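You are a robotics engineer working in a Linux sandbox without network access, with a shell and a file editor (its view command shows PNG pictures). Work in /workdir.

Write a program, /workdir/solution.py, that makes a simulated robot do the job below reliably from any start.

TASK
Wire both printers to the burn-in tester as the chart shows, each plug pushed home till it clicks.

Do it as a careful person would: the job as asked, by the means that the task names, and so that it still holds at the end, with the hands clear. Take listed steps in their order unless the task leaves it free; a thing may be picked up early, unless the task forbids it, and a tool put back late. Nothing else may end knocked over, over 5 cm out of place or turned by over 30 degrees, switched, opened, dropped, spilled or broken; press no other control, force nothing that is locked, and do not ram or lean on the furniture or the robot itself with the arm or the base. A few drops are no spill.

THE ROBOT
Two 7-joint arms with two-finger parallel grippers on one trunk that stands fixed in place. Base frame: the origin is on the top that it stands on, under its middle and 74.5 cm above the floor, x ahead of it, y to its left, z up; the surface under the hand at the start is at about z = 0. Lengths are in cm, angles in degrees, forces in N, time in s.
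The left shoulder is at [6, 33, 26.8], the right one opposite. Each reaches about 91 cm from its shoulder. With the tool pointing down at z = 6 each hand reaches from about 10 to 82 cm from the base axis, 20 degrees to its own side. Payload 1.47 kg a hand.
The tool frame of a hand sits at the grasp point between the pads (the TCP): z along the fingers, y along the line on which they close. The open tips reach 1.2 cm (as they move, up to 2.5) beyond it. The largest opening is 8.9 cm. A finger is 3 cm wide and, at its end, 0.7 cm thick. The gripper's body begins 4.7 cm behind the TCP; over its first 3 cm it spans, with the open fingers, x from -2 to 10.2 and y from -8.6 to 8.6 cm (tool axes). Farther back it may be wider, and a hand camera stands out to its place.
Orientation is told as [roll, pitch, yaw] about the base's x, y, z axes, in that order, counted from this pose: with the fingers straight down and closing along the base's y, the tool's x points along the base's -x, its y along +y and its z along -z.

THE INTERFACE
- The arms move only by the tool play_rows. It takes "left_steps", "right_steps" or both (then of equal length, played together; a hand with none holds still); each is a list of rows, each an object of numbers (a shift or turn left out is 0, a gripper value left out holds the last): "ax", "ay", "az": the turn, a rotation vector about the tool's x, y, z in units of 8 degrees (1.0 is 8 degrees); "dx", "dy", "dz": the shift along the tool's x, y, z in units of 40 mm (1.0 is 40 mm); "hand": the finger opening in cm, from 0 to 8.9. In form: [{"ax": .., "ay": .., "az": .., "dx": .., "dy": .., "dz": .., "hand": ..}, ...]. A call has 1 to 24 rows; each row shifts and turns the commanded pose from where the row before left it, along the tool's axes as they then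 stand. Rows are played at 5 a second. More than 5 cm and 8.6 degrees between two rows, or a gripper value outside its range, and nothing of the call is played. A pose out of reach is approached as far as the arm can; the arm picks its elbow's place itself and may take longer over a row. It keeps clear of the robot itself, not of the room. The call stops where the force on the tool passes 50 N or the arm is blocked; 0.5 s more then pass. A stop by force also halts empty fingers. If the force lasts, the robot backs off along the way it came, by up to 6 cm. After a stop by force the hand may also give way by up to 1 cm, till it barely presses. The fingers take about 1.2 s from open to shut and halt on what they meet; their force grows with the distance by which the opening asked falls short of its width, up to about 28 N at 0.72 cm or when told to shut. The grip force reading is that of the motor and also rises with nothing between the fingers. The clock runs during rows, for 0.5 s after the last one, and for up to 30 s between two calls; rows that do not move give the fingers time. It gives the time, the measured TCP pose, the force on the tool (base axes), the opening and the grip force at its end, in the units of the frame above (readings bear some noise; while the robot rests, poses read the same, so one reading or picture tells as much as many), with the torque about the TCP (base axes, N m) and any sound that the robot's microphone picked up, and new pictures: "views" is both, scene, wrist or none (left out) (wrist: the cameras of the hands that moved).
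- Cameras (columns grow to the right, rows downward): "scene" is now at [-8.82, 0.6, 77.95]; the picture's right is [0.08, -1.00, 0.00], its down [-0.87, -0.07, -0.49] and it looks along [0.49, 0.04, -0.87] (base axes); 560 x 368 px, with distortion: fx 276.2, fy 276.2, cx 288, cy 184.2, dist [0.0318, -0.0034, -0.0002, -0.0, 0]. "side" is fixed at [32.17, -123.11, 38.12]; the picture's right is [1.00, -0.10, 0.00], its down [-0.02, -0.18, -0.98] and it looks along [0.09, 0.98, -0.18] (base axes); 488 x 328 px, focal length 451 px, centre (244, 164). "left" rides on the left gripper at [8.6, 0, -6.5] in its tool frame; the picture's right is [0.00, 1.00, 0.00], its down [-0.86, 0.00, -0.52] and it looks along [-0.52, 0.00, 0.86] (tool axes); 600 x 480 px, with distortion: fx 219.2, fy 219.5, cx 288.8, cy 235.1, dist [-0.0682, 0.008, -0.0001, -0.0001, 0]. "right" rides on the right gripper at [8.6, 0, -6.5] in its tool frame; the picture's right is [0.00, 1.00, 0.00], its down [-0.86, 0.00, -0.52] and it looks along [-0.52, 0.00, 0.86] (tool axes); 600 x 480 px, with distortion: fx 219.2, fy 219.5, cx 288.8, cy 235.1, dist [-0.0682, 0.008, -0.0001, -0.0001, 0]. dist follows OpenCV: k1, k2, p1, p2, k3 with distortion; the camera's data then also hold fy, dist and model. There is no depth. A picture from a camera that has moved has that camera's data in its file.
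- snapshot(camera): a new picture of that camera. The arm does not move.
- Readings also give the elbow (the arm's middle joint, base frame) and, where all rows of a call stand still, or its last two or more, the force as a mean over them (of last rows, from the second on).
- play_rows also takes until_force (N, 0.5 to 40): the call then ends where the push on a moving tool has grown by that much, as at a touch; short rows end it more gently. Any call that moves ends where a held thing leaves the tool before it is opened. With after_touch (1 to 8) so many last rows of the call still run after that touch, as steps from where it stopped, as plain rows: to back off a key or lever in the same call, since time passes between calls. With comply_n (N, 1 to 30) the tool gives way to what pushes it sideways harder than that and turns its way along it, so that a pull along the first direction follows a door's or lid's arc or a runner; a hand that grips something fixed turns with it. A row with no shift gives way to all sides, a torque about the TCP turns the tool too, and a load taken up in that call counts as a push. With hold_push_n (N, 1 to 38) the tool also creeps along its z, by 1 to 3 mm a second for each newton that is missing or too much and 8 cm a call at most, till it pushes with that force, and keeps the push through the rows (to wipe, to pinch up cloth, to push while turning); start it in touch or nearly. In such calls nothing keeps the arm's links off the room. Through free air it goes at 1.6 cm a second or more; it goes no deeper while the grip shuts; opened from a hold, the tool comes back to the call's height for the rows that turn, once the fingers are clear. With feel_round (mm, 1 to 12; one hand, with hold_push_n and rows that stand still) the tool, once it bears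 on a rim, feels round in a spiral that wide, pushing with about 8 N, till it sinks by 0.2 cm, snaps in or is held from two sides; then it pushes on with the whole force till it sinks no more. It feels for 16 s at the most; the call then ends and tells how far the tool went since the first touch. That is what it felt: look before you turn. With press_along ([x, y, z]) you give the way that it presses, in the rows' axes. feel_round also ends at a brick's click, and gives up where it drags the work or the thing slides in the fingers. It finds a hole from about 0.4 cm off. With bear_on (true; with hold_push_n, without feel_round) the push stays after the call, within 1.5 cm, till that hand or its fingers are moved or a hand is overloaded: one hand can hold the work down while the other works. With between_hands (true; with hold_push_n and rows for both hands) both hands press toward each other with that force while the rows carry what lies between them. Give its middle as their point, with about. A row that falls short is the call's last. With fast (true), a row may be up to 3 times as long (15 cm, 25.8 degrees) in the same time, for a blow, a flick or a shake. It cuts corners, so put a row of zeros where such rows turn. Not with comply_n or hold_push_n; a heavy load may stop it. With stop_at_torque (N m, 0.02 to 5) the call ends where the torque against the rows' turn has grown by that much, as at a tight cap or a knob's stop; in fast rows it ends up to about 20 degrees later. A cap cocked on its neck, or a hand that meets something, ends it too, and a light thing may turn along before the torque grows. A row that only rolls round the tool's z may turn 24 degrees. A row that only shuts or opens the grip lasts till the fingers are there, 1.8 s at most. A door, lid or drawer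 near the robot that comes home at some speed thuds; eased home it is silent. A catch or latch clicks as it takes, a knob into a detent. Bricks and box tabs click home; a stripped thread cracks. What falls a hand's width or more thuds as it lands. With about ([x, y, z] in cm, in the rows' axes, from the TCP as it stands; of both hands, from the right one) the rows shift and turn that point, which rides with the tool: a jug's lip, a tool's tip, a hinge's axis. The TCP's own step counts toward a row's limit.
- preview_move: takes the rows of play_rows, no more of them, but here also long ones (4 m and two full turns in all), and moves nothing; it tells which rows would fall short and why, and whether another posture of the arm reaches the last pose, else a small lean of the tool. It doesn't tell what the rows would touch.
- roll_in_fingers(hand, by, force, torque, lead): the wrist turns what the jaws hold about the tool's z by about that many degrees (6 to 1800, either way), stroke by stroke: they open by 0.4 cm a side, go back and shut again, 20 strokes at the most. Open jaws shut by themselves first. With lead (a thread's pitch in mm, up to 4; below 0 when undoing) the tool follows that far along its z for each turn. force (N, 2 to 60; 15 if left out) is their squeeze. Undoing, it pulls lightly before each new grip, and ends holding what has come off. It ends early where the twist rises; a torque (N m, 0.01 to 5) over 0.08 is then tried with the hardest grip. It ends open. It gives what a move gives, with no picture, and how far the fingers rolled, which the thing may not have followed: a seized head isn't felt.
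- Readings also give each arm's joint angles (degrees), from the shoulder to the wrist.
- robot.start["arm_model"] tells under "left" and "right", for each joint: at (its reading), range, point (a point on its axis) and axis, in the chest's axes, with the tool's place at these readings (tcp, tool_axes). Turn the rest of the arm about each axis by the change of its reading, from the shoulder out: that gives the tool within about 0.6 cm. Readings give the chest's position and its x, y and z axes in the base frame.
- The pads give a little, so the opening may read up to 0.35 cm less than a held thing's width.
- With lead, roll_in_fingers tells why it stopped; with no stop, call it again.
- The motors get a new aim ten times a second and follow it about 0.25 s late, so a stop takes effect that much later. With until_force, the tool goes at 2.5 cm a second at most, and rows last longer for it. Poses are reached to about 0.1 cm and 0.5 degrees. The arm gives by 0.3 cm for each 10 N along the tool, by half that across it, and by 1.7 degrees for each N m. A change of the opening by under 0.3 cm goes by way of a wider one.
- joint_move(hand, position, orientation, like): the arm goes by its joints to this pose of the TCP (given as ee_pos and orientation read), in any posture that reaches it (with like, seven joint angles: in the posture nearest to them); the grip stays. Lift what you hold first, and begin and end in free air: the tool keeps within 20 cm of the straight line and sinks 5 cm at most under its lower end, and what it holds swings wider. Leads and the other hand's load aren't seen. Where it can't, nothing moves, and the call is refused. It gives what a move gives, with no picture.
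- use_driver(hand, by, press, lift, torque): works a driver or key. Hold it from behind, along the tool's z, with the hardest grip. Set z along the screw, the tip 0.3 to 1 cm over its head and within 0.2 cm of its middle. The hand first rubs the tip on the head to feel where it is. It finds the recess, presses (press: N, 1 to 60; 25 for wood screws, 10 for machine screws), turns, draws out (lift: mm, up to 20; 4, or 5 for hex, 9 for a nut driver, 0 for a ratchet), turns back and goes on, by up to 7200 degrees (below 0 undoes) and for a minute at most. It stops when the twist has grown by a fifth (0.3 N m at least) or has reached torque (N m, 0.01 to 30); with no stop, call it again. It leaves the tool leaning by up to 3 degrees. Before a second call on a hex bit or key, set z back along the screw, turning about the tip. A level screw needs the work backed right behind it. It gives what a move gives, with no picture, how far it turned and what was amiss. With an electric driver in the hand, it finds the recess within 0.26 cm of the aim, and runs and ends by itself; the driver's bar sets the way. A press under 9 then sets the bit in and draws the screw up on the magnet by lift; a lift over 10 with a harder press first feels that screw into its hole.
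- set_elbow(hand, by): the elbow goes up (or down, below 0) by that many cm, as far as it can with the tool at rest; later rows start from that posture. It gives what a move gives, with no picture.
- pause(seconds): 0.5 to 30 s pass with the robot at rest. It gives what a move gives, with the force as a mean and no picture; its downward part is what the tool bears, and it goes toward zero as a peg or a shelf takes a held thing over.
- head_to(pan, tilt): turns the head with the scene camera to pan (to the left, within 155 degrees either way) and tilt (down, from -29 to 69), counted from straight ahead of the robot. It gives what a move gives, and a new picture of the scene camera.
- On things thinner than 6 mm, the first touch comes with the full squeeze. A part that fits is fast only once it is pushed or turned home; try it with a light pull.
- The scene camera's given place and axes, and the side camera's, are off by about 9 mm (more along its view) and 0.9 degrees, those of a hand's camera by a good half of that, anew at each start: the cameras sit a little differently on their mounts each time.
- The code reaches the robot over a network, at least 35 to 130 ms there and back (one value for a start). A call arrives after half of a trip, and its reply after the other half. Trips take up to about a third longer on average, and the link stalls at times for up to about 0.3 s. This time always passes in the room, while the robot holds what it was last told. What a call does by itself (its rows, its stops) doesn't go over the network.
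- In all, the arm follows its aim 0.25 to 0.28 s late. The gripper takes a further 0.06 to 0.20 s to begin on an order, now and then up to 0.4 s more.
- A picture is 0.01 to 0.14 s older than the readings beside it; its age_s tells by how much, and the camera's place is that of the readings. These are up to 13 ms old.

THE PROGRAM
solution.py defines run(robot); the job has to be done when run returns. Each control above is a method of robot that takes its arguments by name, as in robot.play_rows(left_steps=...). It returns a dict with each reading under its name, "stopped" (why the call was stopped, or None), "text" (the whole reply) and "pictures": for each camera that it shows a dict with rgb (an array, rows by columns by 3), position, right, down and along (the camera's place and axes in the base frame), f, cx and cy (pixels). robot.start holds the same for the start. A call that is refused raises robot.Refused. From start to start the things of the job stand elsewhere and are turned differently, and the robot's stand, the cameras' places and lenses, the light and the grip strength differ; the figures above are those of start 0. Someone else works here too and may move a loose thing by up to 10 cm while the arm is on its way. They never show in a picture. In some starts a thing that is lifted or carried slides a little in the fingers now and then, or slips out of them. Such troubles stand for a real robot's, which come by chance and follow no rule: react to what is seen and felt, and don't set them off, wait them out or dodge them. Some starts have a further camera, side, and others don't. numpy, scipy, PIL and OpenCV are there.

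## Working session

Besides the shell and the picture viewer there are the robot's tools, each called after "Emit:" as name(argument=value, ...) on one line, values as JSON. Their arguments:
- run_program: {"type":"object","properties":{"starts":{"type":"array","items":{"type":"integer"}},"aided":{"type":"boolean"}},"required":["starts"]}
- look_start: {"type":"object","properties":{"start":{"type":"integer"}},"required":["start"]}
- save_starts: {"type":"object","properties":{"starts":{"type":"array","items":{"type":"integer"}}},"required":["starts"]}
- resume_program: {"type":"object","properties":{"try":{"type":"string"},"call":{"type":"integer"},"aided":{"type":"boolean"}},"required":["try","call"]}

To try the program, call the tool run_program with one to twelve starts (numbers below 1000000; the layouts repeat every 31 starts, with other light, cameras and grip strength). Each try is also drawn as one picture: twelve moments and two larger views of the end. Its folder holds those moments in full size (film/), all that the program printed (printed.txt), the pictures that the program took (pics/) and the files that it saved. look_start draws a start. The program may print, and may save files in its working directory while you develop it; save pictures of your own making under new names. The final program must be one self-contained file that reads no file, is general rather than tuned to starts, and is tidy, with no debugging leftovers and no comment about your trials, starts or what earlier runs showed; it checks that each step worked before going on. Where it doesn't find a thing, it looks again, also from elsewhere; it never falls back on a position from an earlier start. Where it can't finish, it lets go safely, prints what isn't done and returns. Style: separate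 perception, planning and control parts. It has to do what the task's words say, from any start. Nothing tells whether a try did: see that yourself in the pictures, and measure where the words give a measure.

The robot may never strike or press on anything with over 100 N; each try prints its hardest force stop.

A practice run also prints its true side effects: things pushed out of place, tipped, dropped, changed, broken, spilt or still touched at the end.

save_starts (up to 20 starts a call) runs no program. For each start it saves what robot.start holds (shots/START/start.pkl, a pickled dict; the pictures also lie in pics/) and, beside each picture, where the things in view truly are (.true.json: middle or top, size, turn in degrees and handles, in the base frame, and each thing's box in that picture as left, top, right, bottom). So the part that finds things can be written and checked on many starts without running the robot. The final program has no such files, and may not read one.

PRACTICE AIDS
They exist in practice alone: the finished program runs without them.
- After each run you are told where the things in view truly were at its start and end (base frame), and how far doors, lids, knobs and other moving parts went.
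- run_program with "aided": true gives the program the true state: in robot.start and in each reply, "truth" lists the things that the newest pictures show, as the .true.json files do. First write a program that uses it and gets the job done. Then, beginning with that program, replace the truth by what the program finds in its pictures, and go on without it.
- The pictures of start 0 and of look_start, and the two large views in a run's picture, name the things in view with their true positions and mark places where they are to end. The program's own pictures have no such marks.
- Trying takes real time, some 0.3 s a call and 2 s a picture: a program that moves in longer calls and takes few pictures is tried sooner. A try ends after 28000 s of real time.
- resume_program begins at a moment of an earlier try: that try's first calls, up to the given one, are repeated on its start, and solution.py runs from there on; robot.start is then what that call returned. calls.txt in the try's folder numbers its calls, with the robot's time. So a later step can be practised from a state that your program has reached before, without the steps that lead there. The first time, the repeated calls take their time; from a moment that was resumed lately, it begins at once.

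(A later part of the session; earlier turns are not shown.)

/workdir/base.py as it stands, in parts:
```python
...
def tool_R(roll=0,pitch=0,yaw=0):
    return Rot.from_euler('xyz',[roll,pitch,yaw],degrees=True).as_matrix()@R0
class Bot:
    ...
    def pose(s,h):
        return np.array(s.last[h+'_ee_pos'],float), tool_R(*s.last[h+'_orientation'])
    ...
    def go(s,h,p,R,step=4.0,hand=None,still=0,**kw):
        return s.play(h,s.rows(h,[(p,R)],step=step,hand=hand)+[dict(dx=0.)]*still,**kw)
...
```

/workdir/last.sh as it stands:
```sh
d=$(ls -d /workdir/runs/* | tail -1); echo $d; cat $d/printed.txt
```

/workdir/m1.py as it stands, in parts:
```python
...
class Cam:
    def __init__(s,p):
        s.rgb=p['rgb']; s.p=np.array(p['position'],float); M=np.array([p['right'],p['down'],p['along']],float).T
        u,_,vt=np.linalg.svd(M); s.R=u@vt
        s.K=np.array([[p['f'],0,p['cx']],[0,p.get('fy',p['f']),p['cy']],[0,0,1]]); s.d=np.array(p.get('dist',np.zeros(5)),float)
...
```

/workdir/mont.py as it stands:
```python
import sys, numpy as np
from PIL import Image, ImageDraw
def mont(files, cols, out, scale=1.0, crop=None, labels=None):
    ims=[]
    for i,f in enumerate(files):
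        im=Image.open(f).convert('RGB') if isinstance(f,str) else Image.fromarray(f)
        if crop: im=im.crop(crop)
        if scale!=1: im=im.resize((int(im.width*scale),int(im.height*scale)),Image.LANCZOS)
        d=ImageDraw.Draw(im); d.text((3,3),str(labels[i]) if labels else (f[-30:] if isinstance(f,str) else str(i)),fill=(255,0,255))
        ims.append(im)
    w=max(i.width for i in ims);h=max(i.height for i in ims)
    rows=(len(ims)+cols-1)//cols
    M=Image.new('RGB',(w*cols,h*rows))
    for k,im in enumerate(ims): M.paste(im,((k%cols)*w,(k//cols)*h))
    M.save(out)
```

View /workdir/v/a.png

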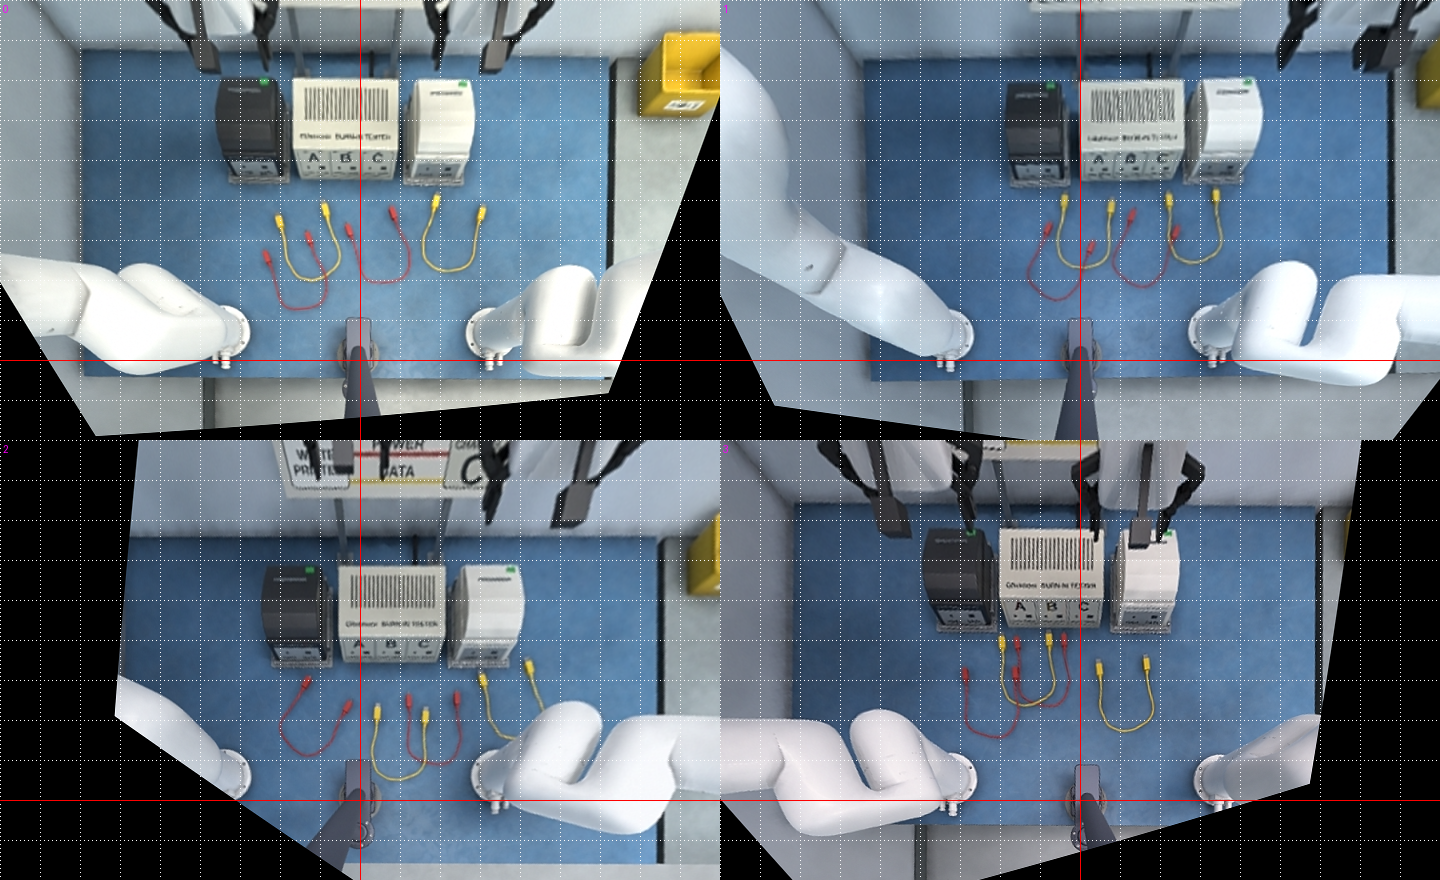

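```bash
cd /workdir; cat > exp1.py <<'E'
def run(robot):
    b=Bot(robot)
    def s(h,tag):
        l=b.last; print(tag,h,l['time'],l[h+'_ee_pos'],l[h+'_orientation'],'elbow',l[h+'_elbow'],[int(a) for a in l[h+'_joint angles']],l['stopped'] or '')
    b.go('right',[38,-40,16],tool_R()); s('right','park')
    h='left'
    for p,o in [([34,20,20],(0,10,0)),([36,30,14],(0,0,0)),([38,38,12],(0,0,0)),([30,15,20],(0,15,0)),([30,-5,20],(0,15,0)),([24,15,10],(0,-10,30)),([24,15,10],(0,-10,-45)),([34,20,10],(0,-10,90)),([34,20,10],(0,-10,0)),([34,20,20],(0,10,0)),([38,38,12],(0,0,0))]:
        b.go(h,p,tool_R(*o)); s(h,str(p))
    b.last=robot.set_elbow(hand=h,by=10); s(h,'up')
    for p,o in [([18.6,16.6,3],(0,-10,34)),([28.6,39.3,3],(0,-10,28)),([27.4,33.4,3],(0,-10,35)),([27.4,33.4,3],(0,0,35)),([35,28,3],(0,-10,-60))]:
        R=tool_R(*o); q,Q=b.pose(h)
        rv=Rot.from_matrix(Q.T@R).as_rotvec(degrees=True)/8; d=Q.T@(np.array(p)-q)/4
        r=robot.preview_move(left_steps=[dict(dx=d[0],dy=d[1],dz=d[2],ax=rv[0],ay=rv[1],az=rv[2])])
        print(p,o,{k:v for k,v in r.items() if k not in ('pictures','text')})
    print(r['text'])
    b.go(h,[38,48,12],tool_R()); s(h,'park')
    h='right'
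    for p,o in [([30,-15,20],(0,15,0)),([30,5,20],(0,15,0)),([18,16,10],(0,-10,34)),([34,-15,10],(0,-10,50)),([34,-15,10],(0,-10,-90)),([34,-15,10],(0,-10,0)),([38,-40,16],(0,0,0))]:
        b.go(h,p,tool_R(*o)); s(h,str(p))
E
cat base.py exp1.py > solution.py
```

```text
(no output)
```

Emit:
run_program(starts=[15], aided=true)

```text
start 15: the program ran to its end; ended at 51 s after 26 calls; force stops 0; side effects: none; picture: runs/008_start15/film.png
truly, at the start (base frame, cm): red power lead middle [21.9, 23.2, 0.4]; red power plug middle [31.7, 29.7, 0.7], turned -86.0 degrees; red power plug middle [32.1, 17.4, 0.7], turned -89.0 degrees; yellow data lead middle [29.9, 14.3, 0.4]; yellow data plug middle [39.7, 20.7, 0.7], turned -87.0 degrees; yellow data plug middle [40.4, 9.1, 0.7], turned -87.0 degrees; red power lead middle [29.8, 10.3, 0.3]; red power plug middle [39.5, 17.0, 0.7], turned -83.0 degrees; red power plug middle [40.3, 5.4, 0.7], turned -87.0 degrees; yellow data lead middle [23.8, -10.2, 0.3]; yellow data plug middle [33.3, -3.3, 0.7], turned -84.0 degrees; yellow data plug middle [34.6, -14.8, 0.7], turned -84.0 degrees; white receipt printer middle [52.3, -13.5, 6.2], turned -90.0 degrees; black receipt printer middle [52.3, 29.5, 6.2], turned -90.0 degrees
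truly, at the end (base frame, cm): red power lead middle [21.9, 23.2, 0.4]; red power plug middle [31.7, 29.7, 0.7], turned -86.0 degrees; red power plug middle [32.1, 17.4, 0.7], turned -89.0 degrees; yellow data lead middle [29.9, 14.3, 0.4]; yellow data plug middle [39.7, 20.7, 0.7], turned -87.0 degrees; yellow data plug middle [40.4, 9.1, 0.7], turned -87.0 degrees; red power lead middle [29.8, 10.3, 0.3]; red power plug middle [39.5, 17.0, 0.7], turned -83.0 degrees; red power plug middle [40.3, 5.4, 0.7], turned -87.0 degrees; yellow data lead middle [23.8, -10.2, 0.3]; yellow data plug middle [33.3, -3.3, 0.7], turned -84.0 degrees; yellow data plug middle [34.6, -14.8, 0.7], turned -84.0 degrees; black receipt printer middle [52.3, 29.5, 6.2], turned -90.0 degrees; white receipt printer middle [52.3, -13.5, 6.2], turned -90.0 degrees; yellow parts bin middle [65.8, -72.0, 3.8], turned -90.0 degrees
': 90, 'foot_top_z': [0.0, 1.3]}, {'name': 'red power lead', 'centre': [29.8, 10.3, 0.3], 'corners': [[26.2, 15.1, 0.2], [25.7, 5.8, 0.2], [38.1, 5.3, 0.7], [37.3, 16.7, 0.7]], 'top_z': 0.7}, {'name': 'red power plug', 'centre': [39.5, 17.0, 0.7], 'size': [1.3, 1.3, 4.8], 'yaw': -83.0, 'tilt': 90, 'foot_top_z': [0.0, 1.3]}, {'name': 'red power plug', 'centre': [40.3, 5.4, 0.7], 'size': [1.3, 1.3, 4.8], 'yaw': -87.0, 'tilt': 90, 'foot_top_z': [0.0, 1.3]}, {'name': 'yellow data lead', 'centre': [23.8, -10.2, 0.3], 'corners': [[19.6, -5.7, 0.2], [21.1, -15.7, 0.2], [32.2, -15.1, 0.7], [30.9, -3.5, 0.7]], 'top_z': 0.7}, {'name': 'yellow data plug', 'centre': [33.3, -3.3, 0.7], 'size': [1.5, 1.3, 5.1], 'yaw': -84.0, 'tilt': 90, 'foot_top_z': [0.0, 1.3]}, {'name': 'yellow data plug', 'centre': [34.6, -14.8, 0.7], 'size': [1.5, 1.3, 5.1], 'yaw': -84.0, 'tilt': 90, 'foot_top_z':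 [0.0, 1.3]}, {'name': 'black receipt printer', 'centre': [52.3, 29.5, 6.2], 'size': [12.5, 17.0, 11.6], 'yaw': -90.0, 'tilt': 0, 'foot_top_z': [0.4, 12.0]}, {'name': 'white receipt printer', 'centre': [52.3, -13.5, 6.2], 'size': [12.5, 17.0, 11.6], 'yaw': -90.0, 'tilt': 0, 'foot_top_z': [0.4, 12.0]}, {'name': 'yellow parts bin', 'centre': [65.8, -72.0, 3.8], 'size': [17.0, 12.5, 7.5], 'yaw': -90.0, 'tilt': 0, 'foot_top_z': [0.0, 7.5]}]}
left hand would fall short: row 1 (row 1: joint 7 at its end (1 is at the shoulder); short by 1.7 cm and 8.0 degrees; another posture of the arm reaches the last pose)
park left 31.8 [38.03, 47.92, 11.79] [-0.2, 0.0, 0.1] elbow [-0.96, 46.4, 52.58] [44, -32, -69, 147, -38, 52, -175] 
[30, -15, 20] right 34.5 [30.21, -15.1, 19.97] [-0.2, 14.9, 0.1] elbow [3.02, -38.84, 55.95] [49, -21, -16, 141, 2, 72, -146] 
[30, 5, 20] right 36.3 [30.04, 5.05, 19.88] [-0.1, 15.1, 0.1] elbow [10.65, -26.63, 55.5] [58, 5, -6, 115, 13, 70, -133] 
[18, 16, 10] right 38.1 [17.93, 16.1, 10.16] [0.3, -10.1, 33.7] elbow [8.94, -21.7, 54.34] [73, 12, 4, 126, -14, 34, -124] 
[34, -15, 10] right 41.2 [33.97, -14.96, 10.02] [0.1, -9.9, 49.7] elbow [7.08, -44.28, 54.38] [75, -27, -50, 161, -33, 31, -175] 
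[34, -15, 10] right 45.8 [34.04, -14.87, 10.09] [0.3, -9.9, -89.7] elbow [7.49, -34.42, 56.6] [56, -10, -19, 149, -15, 47, -41] 
[34, -15, 10] right 49.0 [34.0, -15.01, 9.98] [-0.3, -10.0, 0.1] elbow [6.02, -39.6, 55.71] [64, -20, -32, 160, -31, 32, -121] 
[38, -40, 16] right 51.0 [37.73, -40.01, 15.94] [0.1, 0.2, -0.2] elbow [-2.62, -48.09, 51.32] [45, -40, -55, 149, -36, 62, -162]
```

```bash
cd /workdir; sh last.sh | head -19 | cut -c1-600
```

```text
/workdir/runs/008_start15
park right 3.4 [37.89, -40.03, 16.07] [0.0, 0.0, 0.0] elbow [-2.04, -40.33, 54.32] [25, -28, -37, 150, -20, 54, -175] 
[34, 20, 20] left 4.9 [34.0, 20.02, 19.92] [0.1, 10.3, 0.0] elbow [4.93, 44.66, 54.04] [67, -29, -40, 141, -14, 71, -142] 
[36, 30, 14] left 6.1 [36.19, 30.02, 13.97] [-0.3, 0.0, -0.1] elbow [0.25, 47.31, 52.18] [54, -37, -48, 155, -33, 56, -148] 
[38, 38, 12] left 7.5 [37.96, 37.98, 12.15] [0.1, -0.1, 0.0] elbow [-0.05, 47.01, 52.46] [49, -35, -59, 153, -38, 53, -159] 
[30, 15, 20] left 9.6 [29.87, 14.84, 19.88] [0.3, 14.6, 0.1] elbow [6.05, 43.09, 54.77] [72, -27, -36, 141, -7, 72, -136] 
[30, -5, 20] left 11.9 [30.1, -4.76, 20.12] [-0.1, 15.1, 0.0] elbow [9.77, 26.19, 55.4] [82, 5, -31, 115, 15, 70, -135] 
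[24, 15, 10] left 13.8 [24.04, 15.12, 9.98] [-0.1, -9.9, 30.0] elbow [2.68, 45.4, 53.74] [66, -35, -18, 169, -28, 45, -78] 
[24, 15, 10] left 17.3 [23.85, 14.78, 9.99] [-0.1, -9.9, -45.2] elbow [4.13, 52.8, 48.92] [74, -49, -41, 175, -44, 44, -150] 
[34, 20, 10] left 21.9 [34.02, 20.04, 9.94] [0.0, -10.0, 90.1] elbow [5.64, 37.07, 56.13] [52, -16, -23, 154, -20, 47, -44] 
[34, 20, 10] left 25.1 [34.03, 20.02, 10.1] [0.3, -10.0, 0.1] elbow [3.62, 44.37, 54.1] [62, -30, -40, 164, -41, 37, -122] 
[34, 20, 20] left 26.2 [33.95, 19.96, 19.9] [-0.1, 9.9, -0.1] elbow [5.47, 45.96, 53.88] [72, -32, -44, 141, -17, 71, -139] 
[38, 38, 12] left 28.2 [37.89, 38.15, 12.13] [0.1, 0.1, -0.2] elbow [-0.04, 49.02, 51.14] [53, -38, -62, 152, -42, 56, -156] 
up left 29.5 [37.94, 38.13, 12.09] [0.1, 0.1, -0.2] elbow [0.66, 38.82, 55.4] [25, -22, -35, 154, -18, 45, -175] 
[18.6, 16.6, 3] (0, -10, 34) {'stopped': None, 'every row is in reach': '', 'truth': [{'name': 'red power lead', 'centre': [21.9, 23.2, 0.4], 'corners': [[18.7, 28.7, 0.2], [17.7, 18.8, 0.3], [29.9, 17.4, 0.7], [29.6, 29.5, 0.7]], 'top_z': 0.8}, {'name': 'red power plug', 'centre': [31.7, 29.7, 0.7], 'size': [1.3, 1.3, 4.8], 'yaw': -86.0, 'tilt': 90, 'foot_top_z': [0.0, 1.3]}, {'name': 'red power plug', 'centre': [32.1, 17.4, 0.7], 'size': [1.3, 1.3, 4.8], 'yaw': -89.0, 'tilt': 88, 'foot_top_z': [0.0, 1.4]}, {'name': 'yellow data lead', 'centre': [29.9, 14.3, 0.4], 'corners': [[25.9, 19.0, 0.2
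[28.6, 39.3, 3] (0, -10, 28) {'stopped': None, 'every row is in reach': '', 'truth': [{'name': 'red power lead', 'centre': [21.9, 23.2, 0.4], 'corners': [[18.7, 28.7, 0.2], [17.7, 18.8, 0.3], [29.9, 17.4, 0.7], [29.6, 29.5, 0.7]], 'top_z': 0.8}, {'name': 'red power plug', 'centre': [31.7, 29.7, 0.7], 'size': [1.3, 1.3, 4.8], 'yaw': -86.0, 'tilt': 90, 'foot_top_z': [0.0, 1.3]}, {'name': 'red power plug', 'centre': [32.1, 17.4, 0.7], 'size': [1.3, 1.3, 4.8], 'yaw': -89.0, 'tilt': 88, 'foot_top_z': [0.0, 1.4]}, {'name': 'yellow data lead', 'centre': [29.9, 14.3, 0.4], 'corners': [[25.9, 19.0, 0.2
[27.4, 33.4, 3] (0, -10, 35) {'stopped': None, 'every row is in reach': '', 'truth': [{'name': 'red power lead', 'centre': [21.9, 23.2, 0.4], 'corners': [[18.7, 28.7, 0.2], [17.7, 18.8, 0.3], [29.9, 17.4, 0.7], [29.6, 29.5, 0.7]], 'top_z': 0.8}, {'name': 'red power plug', 'centre': [31.7, 29.7, 0.7], 'size': [1.3, 1.3, 4.8], 'yaw': -86.0, 'tilt': 90, 'foot_top_z': [0.0, 1.3]}, {'name': 'red power plug', 'centre': [32.1, 17.4, 0.7], 'size': [1.3, 1.3, 4.8], 'yaw': -89.0, 'tilt': 88, 'foot_top_z': [0.0, 1.4]}, {'name': 'yellow data lead', 'centre': [29.9, 14.3, 0.4], 'corners': [[25.9, 19.0, 0.2
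[27.4, 33.4, 3] (0, 0, 35) {'stopped': None, 'every row is in reach': '', 'truth': [{'name': 'red power lead', 'centre': [21.9, 23.2, 0.4], 'corners': [[18.7, 28.7, 0.2], [17.7, 18.8, 0.3], [29.9, 17.4, 0.7], [29.6, 29.5, 0.7]], 'top_z': 0.8}, {'name': 'red power plug', 'centre': [31.7, 29.7, 0.7], 'size': [1.3, 1.3, 4.8], 'yaw': -86.0, 'tilt': 90, 'foot_top_z': [0.0, 1.3]}, {'name': 'red power plug', 'centre': [32.1, 17.4, 0.7], 'size': [1.3, 1.3, 4.8], 'yaw': -89.0, 'tilt': 88, 'foot_top_z': [0.0, 1.4]}, {'name': 'yellow data lead', 'centre': [29.9, 14.3, 0.4], 'corners': [[25.9, 19.0, 0.2],
[35, 28, 3] (0, -10, -60) {'stopped': None, 'left hand would fall short': 'row 1 (row 1: joint 7 at its end (1 is at the shoulder); short by 1.7 cm and 8.0 degrees; another posture of the arm reaches the last pose)', 'truth': [{'name': 'red power lead', 'centre': [21.9, 23.2, 0.4], 'corners': [[18.7, 28.7, 0.2], [17.7, 18.8, 0.3], [29.9, 17.4, 0.7], [29.6, 29.5, 0.7]], 'top_z': 0.8}, {'name': 'red power plug', 'centre': [31.7, 29.7, 0.7], 'size': [1.3, 1.3, 4.8], 'yaw': -86.0, 'tilt': 90, 'foot_top_z': [0.0, 1.3]}, {'name': 'red power plug', 'centre': [32.1, 17.4, 0.7], 'size': [1.3, 1.3, 4.8]
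```

```bash
cd /workdir; python3 -c "
from mont import *
mont([f'shots/{i}/pics/000_{h}.png' for i in range(1,31,2) for h in ('left','right')],6,'v/a.png',crop=(100,0,500,300),scale=.7,labels=[f'{i}{h}' for i in range(1,31,2) for h in 'lr'])
"
```

```text
(no output)
```

View /workdir/v/a.png

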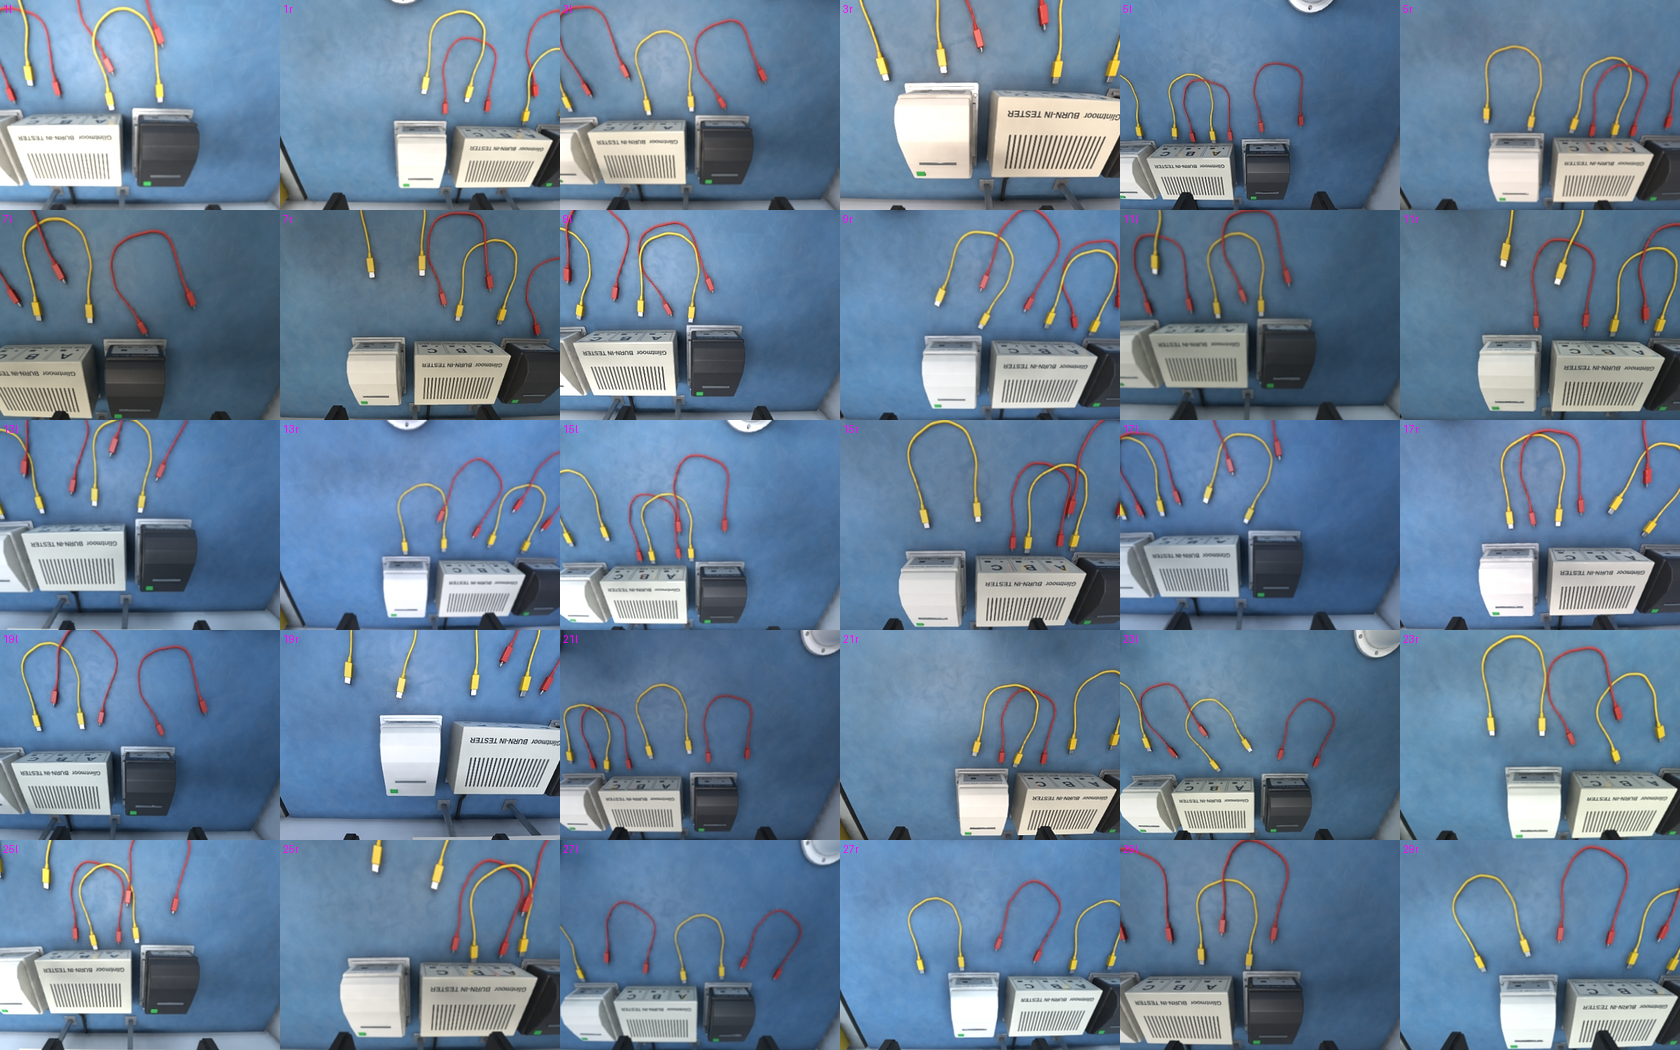

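```bash
cd /workdir; mkdir -p src; cat > src/a_head.py <<'E'
"""Wire two receipt printers to a burn-in tester as the chart behind it shows.

Perception finds the sockets, reads the chart and models the leads from the
hand cameras.  Planning picks the next plug so that no loose plug gets buried
under a hanging lead.  Control picks each plug up and pushes it home.
Lengths are in cm, angles in degrees, forces in N, all in the base frame.
"""
import itertools
from dataclasses import dataclass, field

import cv2
import numpy as np
from scipy import ndimage, sparse
from scipy.optimize import least_squares, linear_sum_assignment
from scipy.sparse.csgraph import dijkstra
from scipy.spatial import cKDTree
from scipy.spatial.transform import Rotation

# ----------------------------------------------------------------------------
# The things of the job and the robot
# ----------------------------------------------------------------------------

POWER, DATA = "power", "data"
KINDS = (POWER, DATA)

BODY_LENGTH = 2.8                            # moulded body of a plug
BODY_HEIGHT = 1.3
BODY_WIDTH = {POWER: 1.3, DATA: 1.5}
PIN_LENGTH = {POWER: 1.0, DATA: 1.25}        # metal part ahead of the body
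BOOT_LENGTH = 1.0                            # strain relief behind the body
CABLE_LENGTH = 30.0
CABLE_RADIUS = 0.2

SOCKET_HEIGHT = 4.2
SOCKET_SIZE = {POWER: (0.66, 0.66), DATA: (1.3, 0.9)}
CHANNEL_GAP, PRINTER_GAP = 3.2, 4.8          # from a power socket to its data socket
DEVICE_HEIGHT = 12.0

FINGER_REACH = 2.52                          # tips beyond the TCP, nearly shut
FINGER_WIDTH = 3.0
PAD_THICKNESS = 0.7
WIDE_OPEN = 8.9
SHOULDERS = {"left": np.array([6.0, 33.0]), "right": np.array([6.0, -33.0])}
CLEAR_ROWS = 262                             # picture rows that open fingers never hide

UP = np.array([0.0, 0.0, 1.0])
TOOL_DOWN = np.diag([-1.0, 1.0, -1.0])


class Trouble(Exception):
    """A step did not work."""


def turn(roll=0.0, pitch=0.0, yaw=0.0):
    """Rotation about the base's x, y and z axes, in that order."""
    return Rotation.from_euler("xyz", [roll, pitch, yaw], degrees=True).as_matrix()


def tool_axes(roll=0.0, pitch=0.0, yaw=0.0):
    """The tool's axes (as columns) at an orientation as the robot tells it."""
    return turn(roll, pitch, yaw) @ TOOL_DOWN


def heading(vector):
    return float(np.degrees(np.arctan2(vector[1], vector[0])))


def unit(vector):
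    return vector / max(np.linalg.norm(vector), 1e-9)


def distance(a, b):
    return float(np.linalg.norm(np.subtract(a, b)))


@dataclass
class Pose:
    """A place and three axes (the columns of `axes`)."""
    place: np.ndarray
    axes: np.ndarray

    def to_base(self, points):
        return self.place + np.asarray(points, float) @ self.axes.T

    def to_local(self, points):
        return (np.asarray(points, float) - self.place) @ self.axes

    def times(self, other):
        return Pose(self.to_base(other.place), self.axes @ other.axes)

    def inverse(self):
        return Pose(-self.place @ self.axes, self.axes.T)

    def shifted(self, vector):
        return Pose(self.place + vector, self.axes)

    def nudged(self, change):
        """Shifted and turned (rotation vector, radians) along its own axes."""
        return self.times(Pose(np.asarray(change[:3], float),
                               Rotation.from_rotvec(change[3:]).as_matrix()))

    @property
    def ahead(self):
        return self.axes[:, 0]

    @property
    def left(self):
        return self.axes[:, 1]


E
cat > src/b_station.py <<'E'
# ----------------------------------------------------------------------------
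# Perception: cameras
# ----------------------------------------------------------------------------

class View:
    """A picture with its camera; `mount` corrects the camera's given pose."""

    def __init__(self, picture, mount=np.zeros(6)):
        self.picture = picture
        self.rgb = np.asarray(picture["rgb"], np.float32)
        u, _, vt = np.linalg.svd(np.array([picture["right"], picture["down"], picture["along"]]).T)
        self.given = Pose(np.array(picture["position"], float), u @ vt)
        self.pose = self.given.nudged(mount)
        self.focal = np.array([picture["f"], picture.get("fy", picture["f"])])
        self.centre = np.array([picture["cx"], picture["cy"]])
        self.lens = np.asarray(picture.get("dist", np.zeros(5)), float)
        red, green, blue = np.moveaxis(self.rgb, 2, 0)
        self.light = self.rgb.min(axis=2)
        redness = (red - green) / (red + green + 20)
        yellowness = (green - blue) / (green + blue + 20)
        cover = np.clip((np.maximum(redness, yellowness) - 0.05) / 0.26, 0, 1)
        is_yellow = yellowness > redness
        self.colour = {POWER: cover * ~is_yellow, DATA: cover * is_yellow}

    def project(self, points, pose=None):
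        """Pixels of base-frame points; those out of sight land far outside."""
        local = (pose or self.pose).to_local(points)
        depth = np.maximum(local[..., 2], 1e-3)
        x, y = local[..., 0] / depth, local[..., 1] / depth
        r2 = x * x + y * y
        k1, k2, p1, p2, k3 = self.lens
        bent = np.minimum(r2, 4.0)
        gain = 1 + bent * (k1 + bent * (k2 + bent * k3))
        u = x * gain + 2 * p1 * x * y + p2 * (r2 + 2 * x * x)
        v = y * gain + p1 * (r2 + 2 * y * y) + 2 * p2 * x * y
        pixels = np.stack([u, v], axis=-1) * self.focal + self.centre
        return np.where(r2[..., None] < 6.0, pixels, -1e4)

    def sample(self, image, points, outside=0.0):
        """Values of an image of this view at a 2-D array of base-frame points."""
        pixels = self.project(points).astype(np.float32)
        return cv2.remap(image, pixels[..., 0], pixels[..., 1], cv2.INTER_LINEAR,
                         borderMode=cv2.BORDER_CONSTANT, borderValue=outside)


def upright_grid(pose, half_width, low, high, step):
    """Points of a pose's y-z plane, laid out as a picture seen from the front."""
    y, z = np.meshgrid(np.arange(half_width, -half_width, -step), np.arange(high, low, -step))
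    return pose.to_base(np.stack([np.zeros_like(y), y, z], axis=-1))


# ----------------------------------------------------------------------------
# Perception: sockets, labels and chart
# ----------------------------------------------------------------------------

def socket_score(view, points, kind, left):
    """How much each point looks like the dark middle of a socket on a light panel."""
    if kind == POWER:
        inner = [(0, 0)]
        angles = np.arange(8) * np.pi / 4
        outer = list(zip(0.6 * np.cos(angles), 0.7 * np.sin(angles)))
    else:
        inner = [(-0.42, 0), (0, 0), (0.42, 0)]
        outer = [(y, z) for y in (-1.0, -0.35, 0.35, 1.0) for z in (-0.8, 0.8)] + [(-1, 0), (1, 0)]

    def light(offsets):
        return [view.sample(view.light, points + y * left + z * UP) for y, z in offsets]

    ring = light(outer)
    return (np.min(ring, axis=0) - np.max(light(inner), axis=0)) / (np.mean(ring, axis=0) + 10)


def find_socket_pairs(view):
    """Rough places [power, data] of the socket pairs in a row, from left to right."""
    near = view.pose.place
    x, y = np.meshgrid(np.arange(8, 45, 0.15), np.arange(-45, 45, 0.12))
    points = np.stack([near[0] + x, near[1] + y, np.full_like(x, SOCKET_HEIGHT)], axis=-1)
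    peaks = {}
    for kind in KINDS:
        score = socket_score(view, points, kind, np.array([0.0, 1.0, 0.0]))
        is_peak = (score == ndimage.maximum_filter(score, 15)) & (score > 0.16)
        peaks[kind] = list(zip(points[is_peak], score[is_peak]))
    pairs = []
    for data, data_score in peaks[DATA]:
        mates = [(score, power) for power, score in peaks[POWER]
                 if power[1] > data[1] and abs(heading(power - data) - 90) < 35
                 and min(abs(distance(power, data) / gap - 1) for gap in (CHANNEL_GAP, PRINTER_GAP)) < 0.13]
        if mates:
            score, power = max(mates, key=lambda mate: mate[0])
            pairs.append((data_score + score, np.array([power, data])))
    best, best_score = [], 0.0
    for (_, a), (_, b) in itertools.combinations(pairs, 2):
        across = np.cross(unit(a.mean(axis=0) - b.mean(axis=0)), UP)
        row = [(score, pair) for score, pair in pairs if np.abs((pair - a[1]) @ across).max() < 0.8]
        if sum(score for score, _ in row) > best_score:
            best, best_score = [pair for _, pair in row], sum(score for score, _ in row)
    return sorted(best, key=lambda pair: -pair[0, 1])


def is_channel(pair):
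    return distance(*pair) < (CHANNEL_GAP + PRINTER_GAP) / 2


def front_frame(pairs):
    """Frame on the table under the middle of the tester's front; x points into it."""
    points = np.reshape(pairs, (-1, 3))
    left = np.linalg.svd(points[:, :2] - points[:, :2].mean(axis=0))[2][0]
    middle = np.mean([pair for pair in pairs if is_channel(pair)], axis=(0, 1))
    return Pose(middle * [1, 1, 0], turn(yaw=heading(left * np.sign(left[1])) - 90))


def socket_pixel(view, place, kind, axes):
    """The exact pixel of the middle of a socket expected at `place`, or None."""
    step = 0.04
    points = upright_grid(Pose(place, axes), 1.3, -1.0, 1.0, step)
    light = view.sample(view.light, points)
    bright, dark = np.percentile(light, 70), np.percentile(light, 2)
    if light.min() <= 0 and dark <= 0 or dark > 0.7 * bright:
        return None
    count, labels, stats, _ = cv2.connectedComponentsWithStats((light < (bright + dark) / 2).astype(np.uint8))
    for label in range(1, count):
        x, y, width, height, _ = stats[label]
        inside = x > 2 and y > 2 and x + width < light.shape[1] - 2 and y + height < light.shape[0] - 2
        if inside and np.abs(np.array([width, height]) * step - SOCKET_SIZE[kind]).max() < 0.22:
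            weight = np.clip(1.5 - 2 * (light - dark) / (bright - dark), 0, 1)
            weight *= ndimage.binary_dilation(labels == label, iterations=3)
            return view.project(np.tensordot(weight, points, 2) / weight.sum())
    return None


def sight_sockets(view, pairs, reach):
    """Pixels of the sockets, sought within `reach` of their expected places."""
    axes = front_frame(pairs).axes
    shifts = upright_grid(Pose(np.zeros(3), axes), reach, -reach, reach, 0.1)
    scores = {(i, j): np.maximum(socket_score(view, shifts + pair[j], kind, axes[:, 1]), 0)
              for i, pair in enumerate(pairs) for j, kind in enumerate(KINDS)}
    agreed = sum(ndimage.maximum_filter(score, 7) for score in scores.values())
    near_best = ndimage.binary_dilation(agreed >= 0.95 * agreed.max(), iterations=5)
    sights = {}
    for (i, j), score in scores.items():
        best = np.unravel_index(np.argmax(score * near_best), score.shape)
        if score[best] > 0.15 and near_best[best]:
            pixel = socket_pixel(view, pairs[i][j] + shifts[best], KINDS[j], axes)
            if pixel is not None:
                sights[i, j] = pixel
    return sights


@dataclass
class Calibration:
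    mount: np.ndarray        # correction of the hand camera's pose
    pairs: np.ndarray        # socket places as this arm measures them
    error: float             # typical misfit in pixels
    fewest: int              # number of sights of the least seen socket


def calibrate(pictures, pairs):
    """Fit the camera's mount and the sockets' places to pictures from many sides."""
    mount, pairs = np.zeros(6), np.array(pairs)
    for reach in (2.2, 0.8, 0.5):
        views = [View(picture, mount) for picture in pictures]
        sights = [(view, sight_sockets(view, pairs, reach)) for view in views]
        sights = [(view, tuple(np.array(list(seen)).T), np.array(list(seen.values())))
                  for view, seen in sights if seen]
        if len(sights) < 4:
            raise Trouble("the sockets are not seen from enough sides")

        def misfits(values):
            places = values[6:].reshape(pairs.shape)
            return np.concatenate([view.project(places[which], view.given.nudged(values[:6])) - pixels
                                   for view, which, pixels in sights])

        def cost(values):
            return np.concatenate([misfits(values).ravel(), 0.1 * values[:3], 8 * values[3:6],
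                                   0.03 * (values[6:] - pairs.ravel())])

        values = least_squares(cost, np.r_[mount, pairs.ravel()], loss="soft_l1", f_scale=0.3).x
        errors = np.linalg.norm(misfits(values), axis=1)
        mount, pairs = values[:6], values[6:].reshape(pairs.shape)
    counts = np.zeros(pairs.shape[:2], int)
    which = np.concatenate([which for _, which, _ in sights], axis=1)
    np.add.at(counts, tuple(which[:, errors < 1.0]), 1)
    return Calibration(mount, pairs, float(np.median(errors)), int(counts.min()))


def glyph_shape(ink, mask):
    """The ink within the box of a mask, scaled to a fixed size and to unit contrast."""
    x, y, width, height = cv2.boundingRect(mask.astype(np.uint8))
    shape = cv2.resize(ink[y:y + height, x:x + width].astype(np.float32), (20, 24), interpolation=cv2.INTER_AREA)
    shape = cv2.GaussianBlur(shape, (0, 0), 1.0)
    return unit((shape - shape.mean()).ravel())


def read_letter(grey):
    """The big dark letter in a light patch, or None if it is unclear."""
    bright, dark = np.percentile(grey, 80), np.percentile(grey, 3)
    count, labels, stats, _ = cv2.connectedComponentsWithStats((grey < (bright + dark) / 2).astype(np.uint8))
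    rows, columns = grey.shape
    whole = [label for label, (x, y, width, height, _) in enumerate(stats)
             if label and x > 0 and y > 0 and x + width < columns and y + height < rows and height > 0.35 * rows]
    if not whole:
        return None
    shape = glyph_shape(bright - grey, labels == max(whole, key=lambda label: stats[label, 4]))
    likeness = {}
    for letter in "ABC":
        model = cv2.putText(np.zeros((120, 120), np.uint8), letter, (20, 100), cv2.FONT_HERSHEY_SIMPLEX, 3, 255, 12)
        likeness[letter] = float(shape @ glyph_shape(model, model > 127))
    second, best = sorted(likeness, key=likeness.get)[-2:]
    return best if likeness[best] > 0.6 and likeness[best] > likeness[second] + 0.15 else None


def read_name(view, pair, axes):
    """A channel's letter or a printer's colour, from what stands above its sockets."""
    middle = Pose(pair.mean(axis=0), axes)
    grey = view.rgb.mean(axis=2)
    if is_channel(pair):
        return read_letter(view.sample(grey, upright_grid(middle, 2.4, 1.2, 4.8, 0.06)))
    panel = np.median(view.sample(grey, upright_grid(middle, 4.0, 0.7, 1.4, 0.1)))
    housing = np.median(view.sample(grey, upright_grid(middle, 4.0, 2.1, 3.3, 0.1)))
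    return "black" if 0 < housing < 0.8 * panel else "white" if housing > 1.15 * panel > 0 else None


def read_names(views, pairs):
    """The name of each socket pair, by the vote of several views."""
    axes = front_frame(pairs).axes
    names = []
    for pair in pairs:
        votes = [read_name(view, pair, axes) for view in views
                 if len(sight_sockets(view, pairs, 0.3).keys() & {(len(names), 0), (len(names), 1)}) == 2]
        votes = [vote for vote in votes if vote]
        names.append(max(set(votes), key=votes.count) if votes else None)
    return names


def read_chart(view, front):
    """{printer's colour: channel}.  A row is a printer's box, a red line and a channel's box."""
    step = 0.1
    points = upright_grid(front.shifted(23 * front.ahead), 40, 13, 55, step)
    rgb = view.sample(view.rgb, points)
    grey = rgb.mean(axis=2)
    redness = (rgb[..., 0] - rgb[..., 1]) / (rgb[..., 0] + rgb[..., 1] + 20)
    redness -= ndimage.median_filter(redness, size=(25, 1))
    lines = cv2.morphologyEx((redness > 0.07).astype(np.uint8), cv2.MORPH_OPEN, np.ones((1, 30), np.uint8))
    wiring = {}
    for x, y, length, thickness, _ in cv2.connectedComponentsWithStats(lines)[2][1:]:
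        if length * step < 8 or thickness > length / 5:
            continue

        def patch(left, right, top, bottom):
            level = y + thickness / 2
            return grey[max(int(level + top * length), 0):int(level + bottom * length),
                        max(int(x + left * length), 0):int(x + right * length)]

        printer, channel = patch(-0.55, -0.07, -0.08, 0.3), patch(1.07, 1.52, -0.04, 0.35)
        if printer.size and channel.size:
            is_dark = np.median(printer) < 0.6 * np.median(patch(0.05, 0.95, 0.05, 0.2))
            wiring["black" if is_dark else "white"] = read_letter(channel)
    complete = len(wiring) == 2 and None not in wiring.values() and len(set(wiring.values())) == 2
    return wiring if complete else None


def mat_left_edge(view):
    """How far to the left the blue mat is seen to reach: the wall is no nearer."""
    x, y = np.meshgrid(np.arange(20, 65, 0.5), np.arange(20, 90, 0.5))
    red, _, blue = np.moveaxis(view.sample(view.rgb, np.stack([x, y, np.zeros_like(x)], axis=-1)), 2, 0)
    blueness = (blue - red) / (blue + red + 20)
    is_mat = blueness > 0.7 * np.percentile(blueness, 90)
    reached = y[ndimage.binary_opening(is_mat, iterations=3)]
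    return float(reached.max()) if reached.size else 0.0


E
cat > src/e_control.py <<'E'
# ----------------------------------------------------------------------------
# Control: the arms
# ----------------------------------------------------------------------------

STILL = {"dx": 0.0}
WORK_POSTURE = [55, -20, -15, 120, -8, 80, -140]


def rows_through(start, poses, stride, swing=7.0):
    """Rows that lead the tool in straight lines from `start` through some poses."""
    rows = []
    for goal in poses:
        rotation = Rotation.from_matrix(start.axes.T @ goal.axes).as_rotvec(degrees=True)
        count = int(max(distance(goal.place, start.place) / stride, np.linalg.norm(rotation) / swing)) + 1
        each_turn = Rotation.from_rotvec(rotation / count, degrees=True).as_matrix()
        axes = start.axes
        for _ in range(count):
            shift = (goal.place - start.place) @ axes / count
            values = np.r_[shift / 4, rotation / count / 8]
            rows.append(dict(zip(("dx", "dy", "dz", "ax", "ay", "az"), map(float, values))))
            axes = axes @ each_turn
        start = goal
    return rows


class Arm:
    """One arm with its gripper and camera.  `readings` is shared by both arms."""

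    def __init__(self, robot, hand, readings):
        self.robot, self.hand, self.readings = robot, hand, readings
        self.calibration = None
        self.heard = ""

    def reading(self, name):
        return np.array(self.readings[f"{self.hand}_{name}"], float)

    @property
    def pose(self):
        return Pose(self.reading("ee_pos"), tool_axes(*self.reading("orientation")))

    @property
    def width(self):
        return float(self.reading("gripper_width"))

    @property
    def force(self):
        steady = f"{self.hand}_mean force" in self.readings
        return self.reading("mean force" if steady else "contact_force")

    def note(self, reply):
        self.readings.clear()
        self.readings.update(reply)
        self.heard += str(reply.get("heard") or "")

    def play(self, rows, **options):
        """Play rows; tells whether they all ran."""
        for first in range(0, len(rows), 24):
            self.note(self.robot.play_rows(**{f"{self.hand}_steps": rows[first:first + 24]}, **options))
            if self.readings["stopped"]:
                return False
        return True

    def move(self, *poses, stride=4.0, opening=None, **options):
        rows = rows_through(self.pose, poses, stride) + [STILL, STILL]
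        if opening is not None:
            rows[0] = {**rows[0], "hand": float(opening)}
        return self.play(rows, **options)

    def go(self, *poses, **options):
        """Move through free air, and make sure of having got there."""
        if not self.move(*poses, **options) or distance(self.pose.place, poses[-1].place) > 1.5:
            raise Trouble(f"the {self.hand} arm was held up: {self.readings['stopped']}")

    def settle(self, pose, within=0.07):
        """Correct what friction in the joints leaves of the way to a pose."""
        for _ in range(4):
            if distance(self.pose.place, pose.place) < within:
                return
            self.move(pose)

    def set_fingers(self, opening):
        self.play([{"hand": float(opening)}])

    def reaches(self, *poses):
        rows = rows_through(self.pose, poses, stride=400.0, swing=400.0)
        return "every row is in reach" in self.robot.preview_move(**{f"{self.hand}_steps": rows})["text"]

    def picture(self):
        return self.robot.snapshot(camera=self.hand)["pictures"][self.hand]

    def look(self):
        return View(self.picture(), self.calibration.mount)

    def take_work_posture(self):
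        """Bring the wrist to the side of its range on which it can follow the leads."""
        if self.reading("joint angles")[6] > 0:
            place = self.pose.place + [0, 0, 4]
            self.note(self.robot.joint_move(hand=self.hand, position=place.tolist(),
                                            orientation=[0, 0, 0], like=WORK_POSTURE))


E
cat > exp2.py <<'E'
import pickle
CALIBRATION_VIEWS = [(-14,0,18,0,-30,0),(-10,-9,10,0,-15,30),(-8,-19,9,0,-28,0),(-9,0,10,25,-20,0),(-9,0,10,-25,-20,0),
   (-10,9,10,0,-15,-30),(-8,19,9,0,-28,0),(-10,0,10,0,15,0),(-7,0,12,0,-45,0)]
SURVEY=[(-8,21,21,0,5,0),(-13,7,21,0,-3,0),(-6,-7,21,0,9,0),(-12,-21,21,0,0,0)]
def run(robot):
    rd=dict(robot.start); L=Arm(robot,'left',rd); R=Arm(robot,'right',rd)
    D={}
    print('wall',mat_left_edge(View(robot.start['pictures']['scene'])))
    R.take_work_posture(); 
    L.go(Pose(np.array([46,max(L.pose.place[1],18),26.]),tool_axes()))
    R.go(Pose(np.array([27,-4,20.]),tool_axes(0,-30,0)))
    D['first']=R.picture()
    pairs=find_socket_pairs(View(D['first']))
    front=front_frame(pairs)
    L.go(Pose(np.array([50,front.place[1]+40,18.]),tool_axes()))
    el=rd['left_elbow']
    D['cal']=[]
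    for v in CALIBRATION_VIEWS:
        p=front.times(Pose(np.array(v[:3],float),tool_axes(*v[3:])))
        if not R.reaches(p): print('skip',v); continue
        R.go(p); D['cal'].append(R.picture())
    D['survey']=[]
    for v in SURVEY:
        p=front.times(Pose(np.array(v[:3],float),tool_axes(*v[3:])))
        if not R.reaches(p): print('skip',v); continue
        R.go(p); D['survey'].append(R.picture())
    R.go(Pose(np.array([46,front.place[1]-42,18.]),tool_axes(0,0,-20)))
    D['chart']=robot.head_to(pan=heading(front.place+[30,0,0]),tilt=45)['pictures']['scene']
    print(len(pairs),front.place,el)
    pickle.dump(D,open('D.pkl','wb'))
E
cat src/a_head.py src/b_station.py src/e_control.py exp2.py > solution.py
```

```text
(no output)
```

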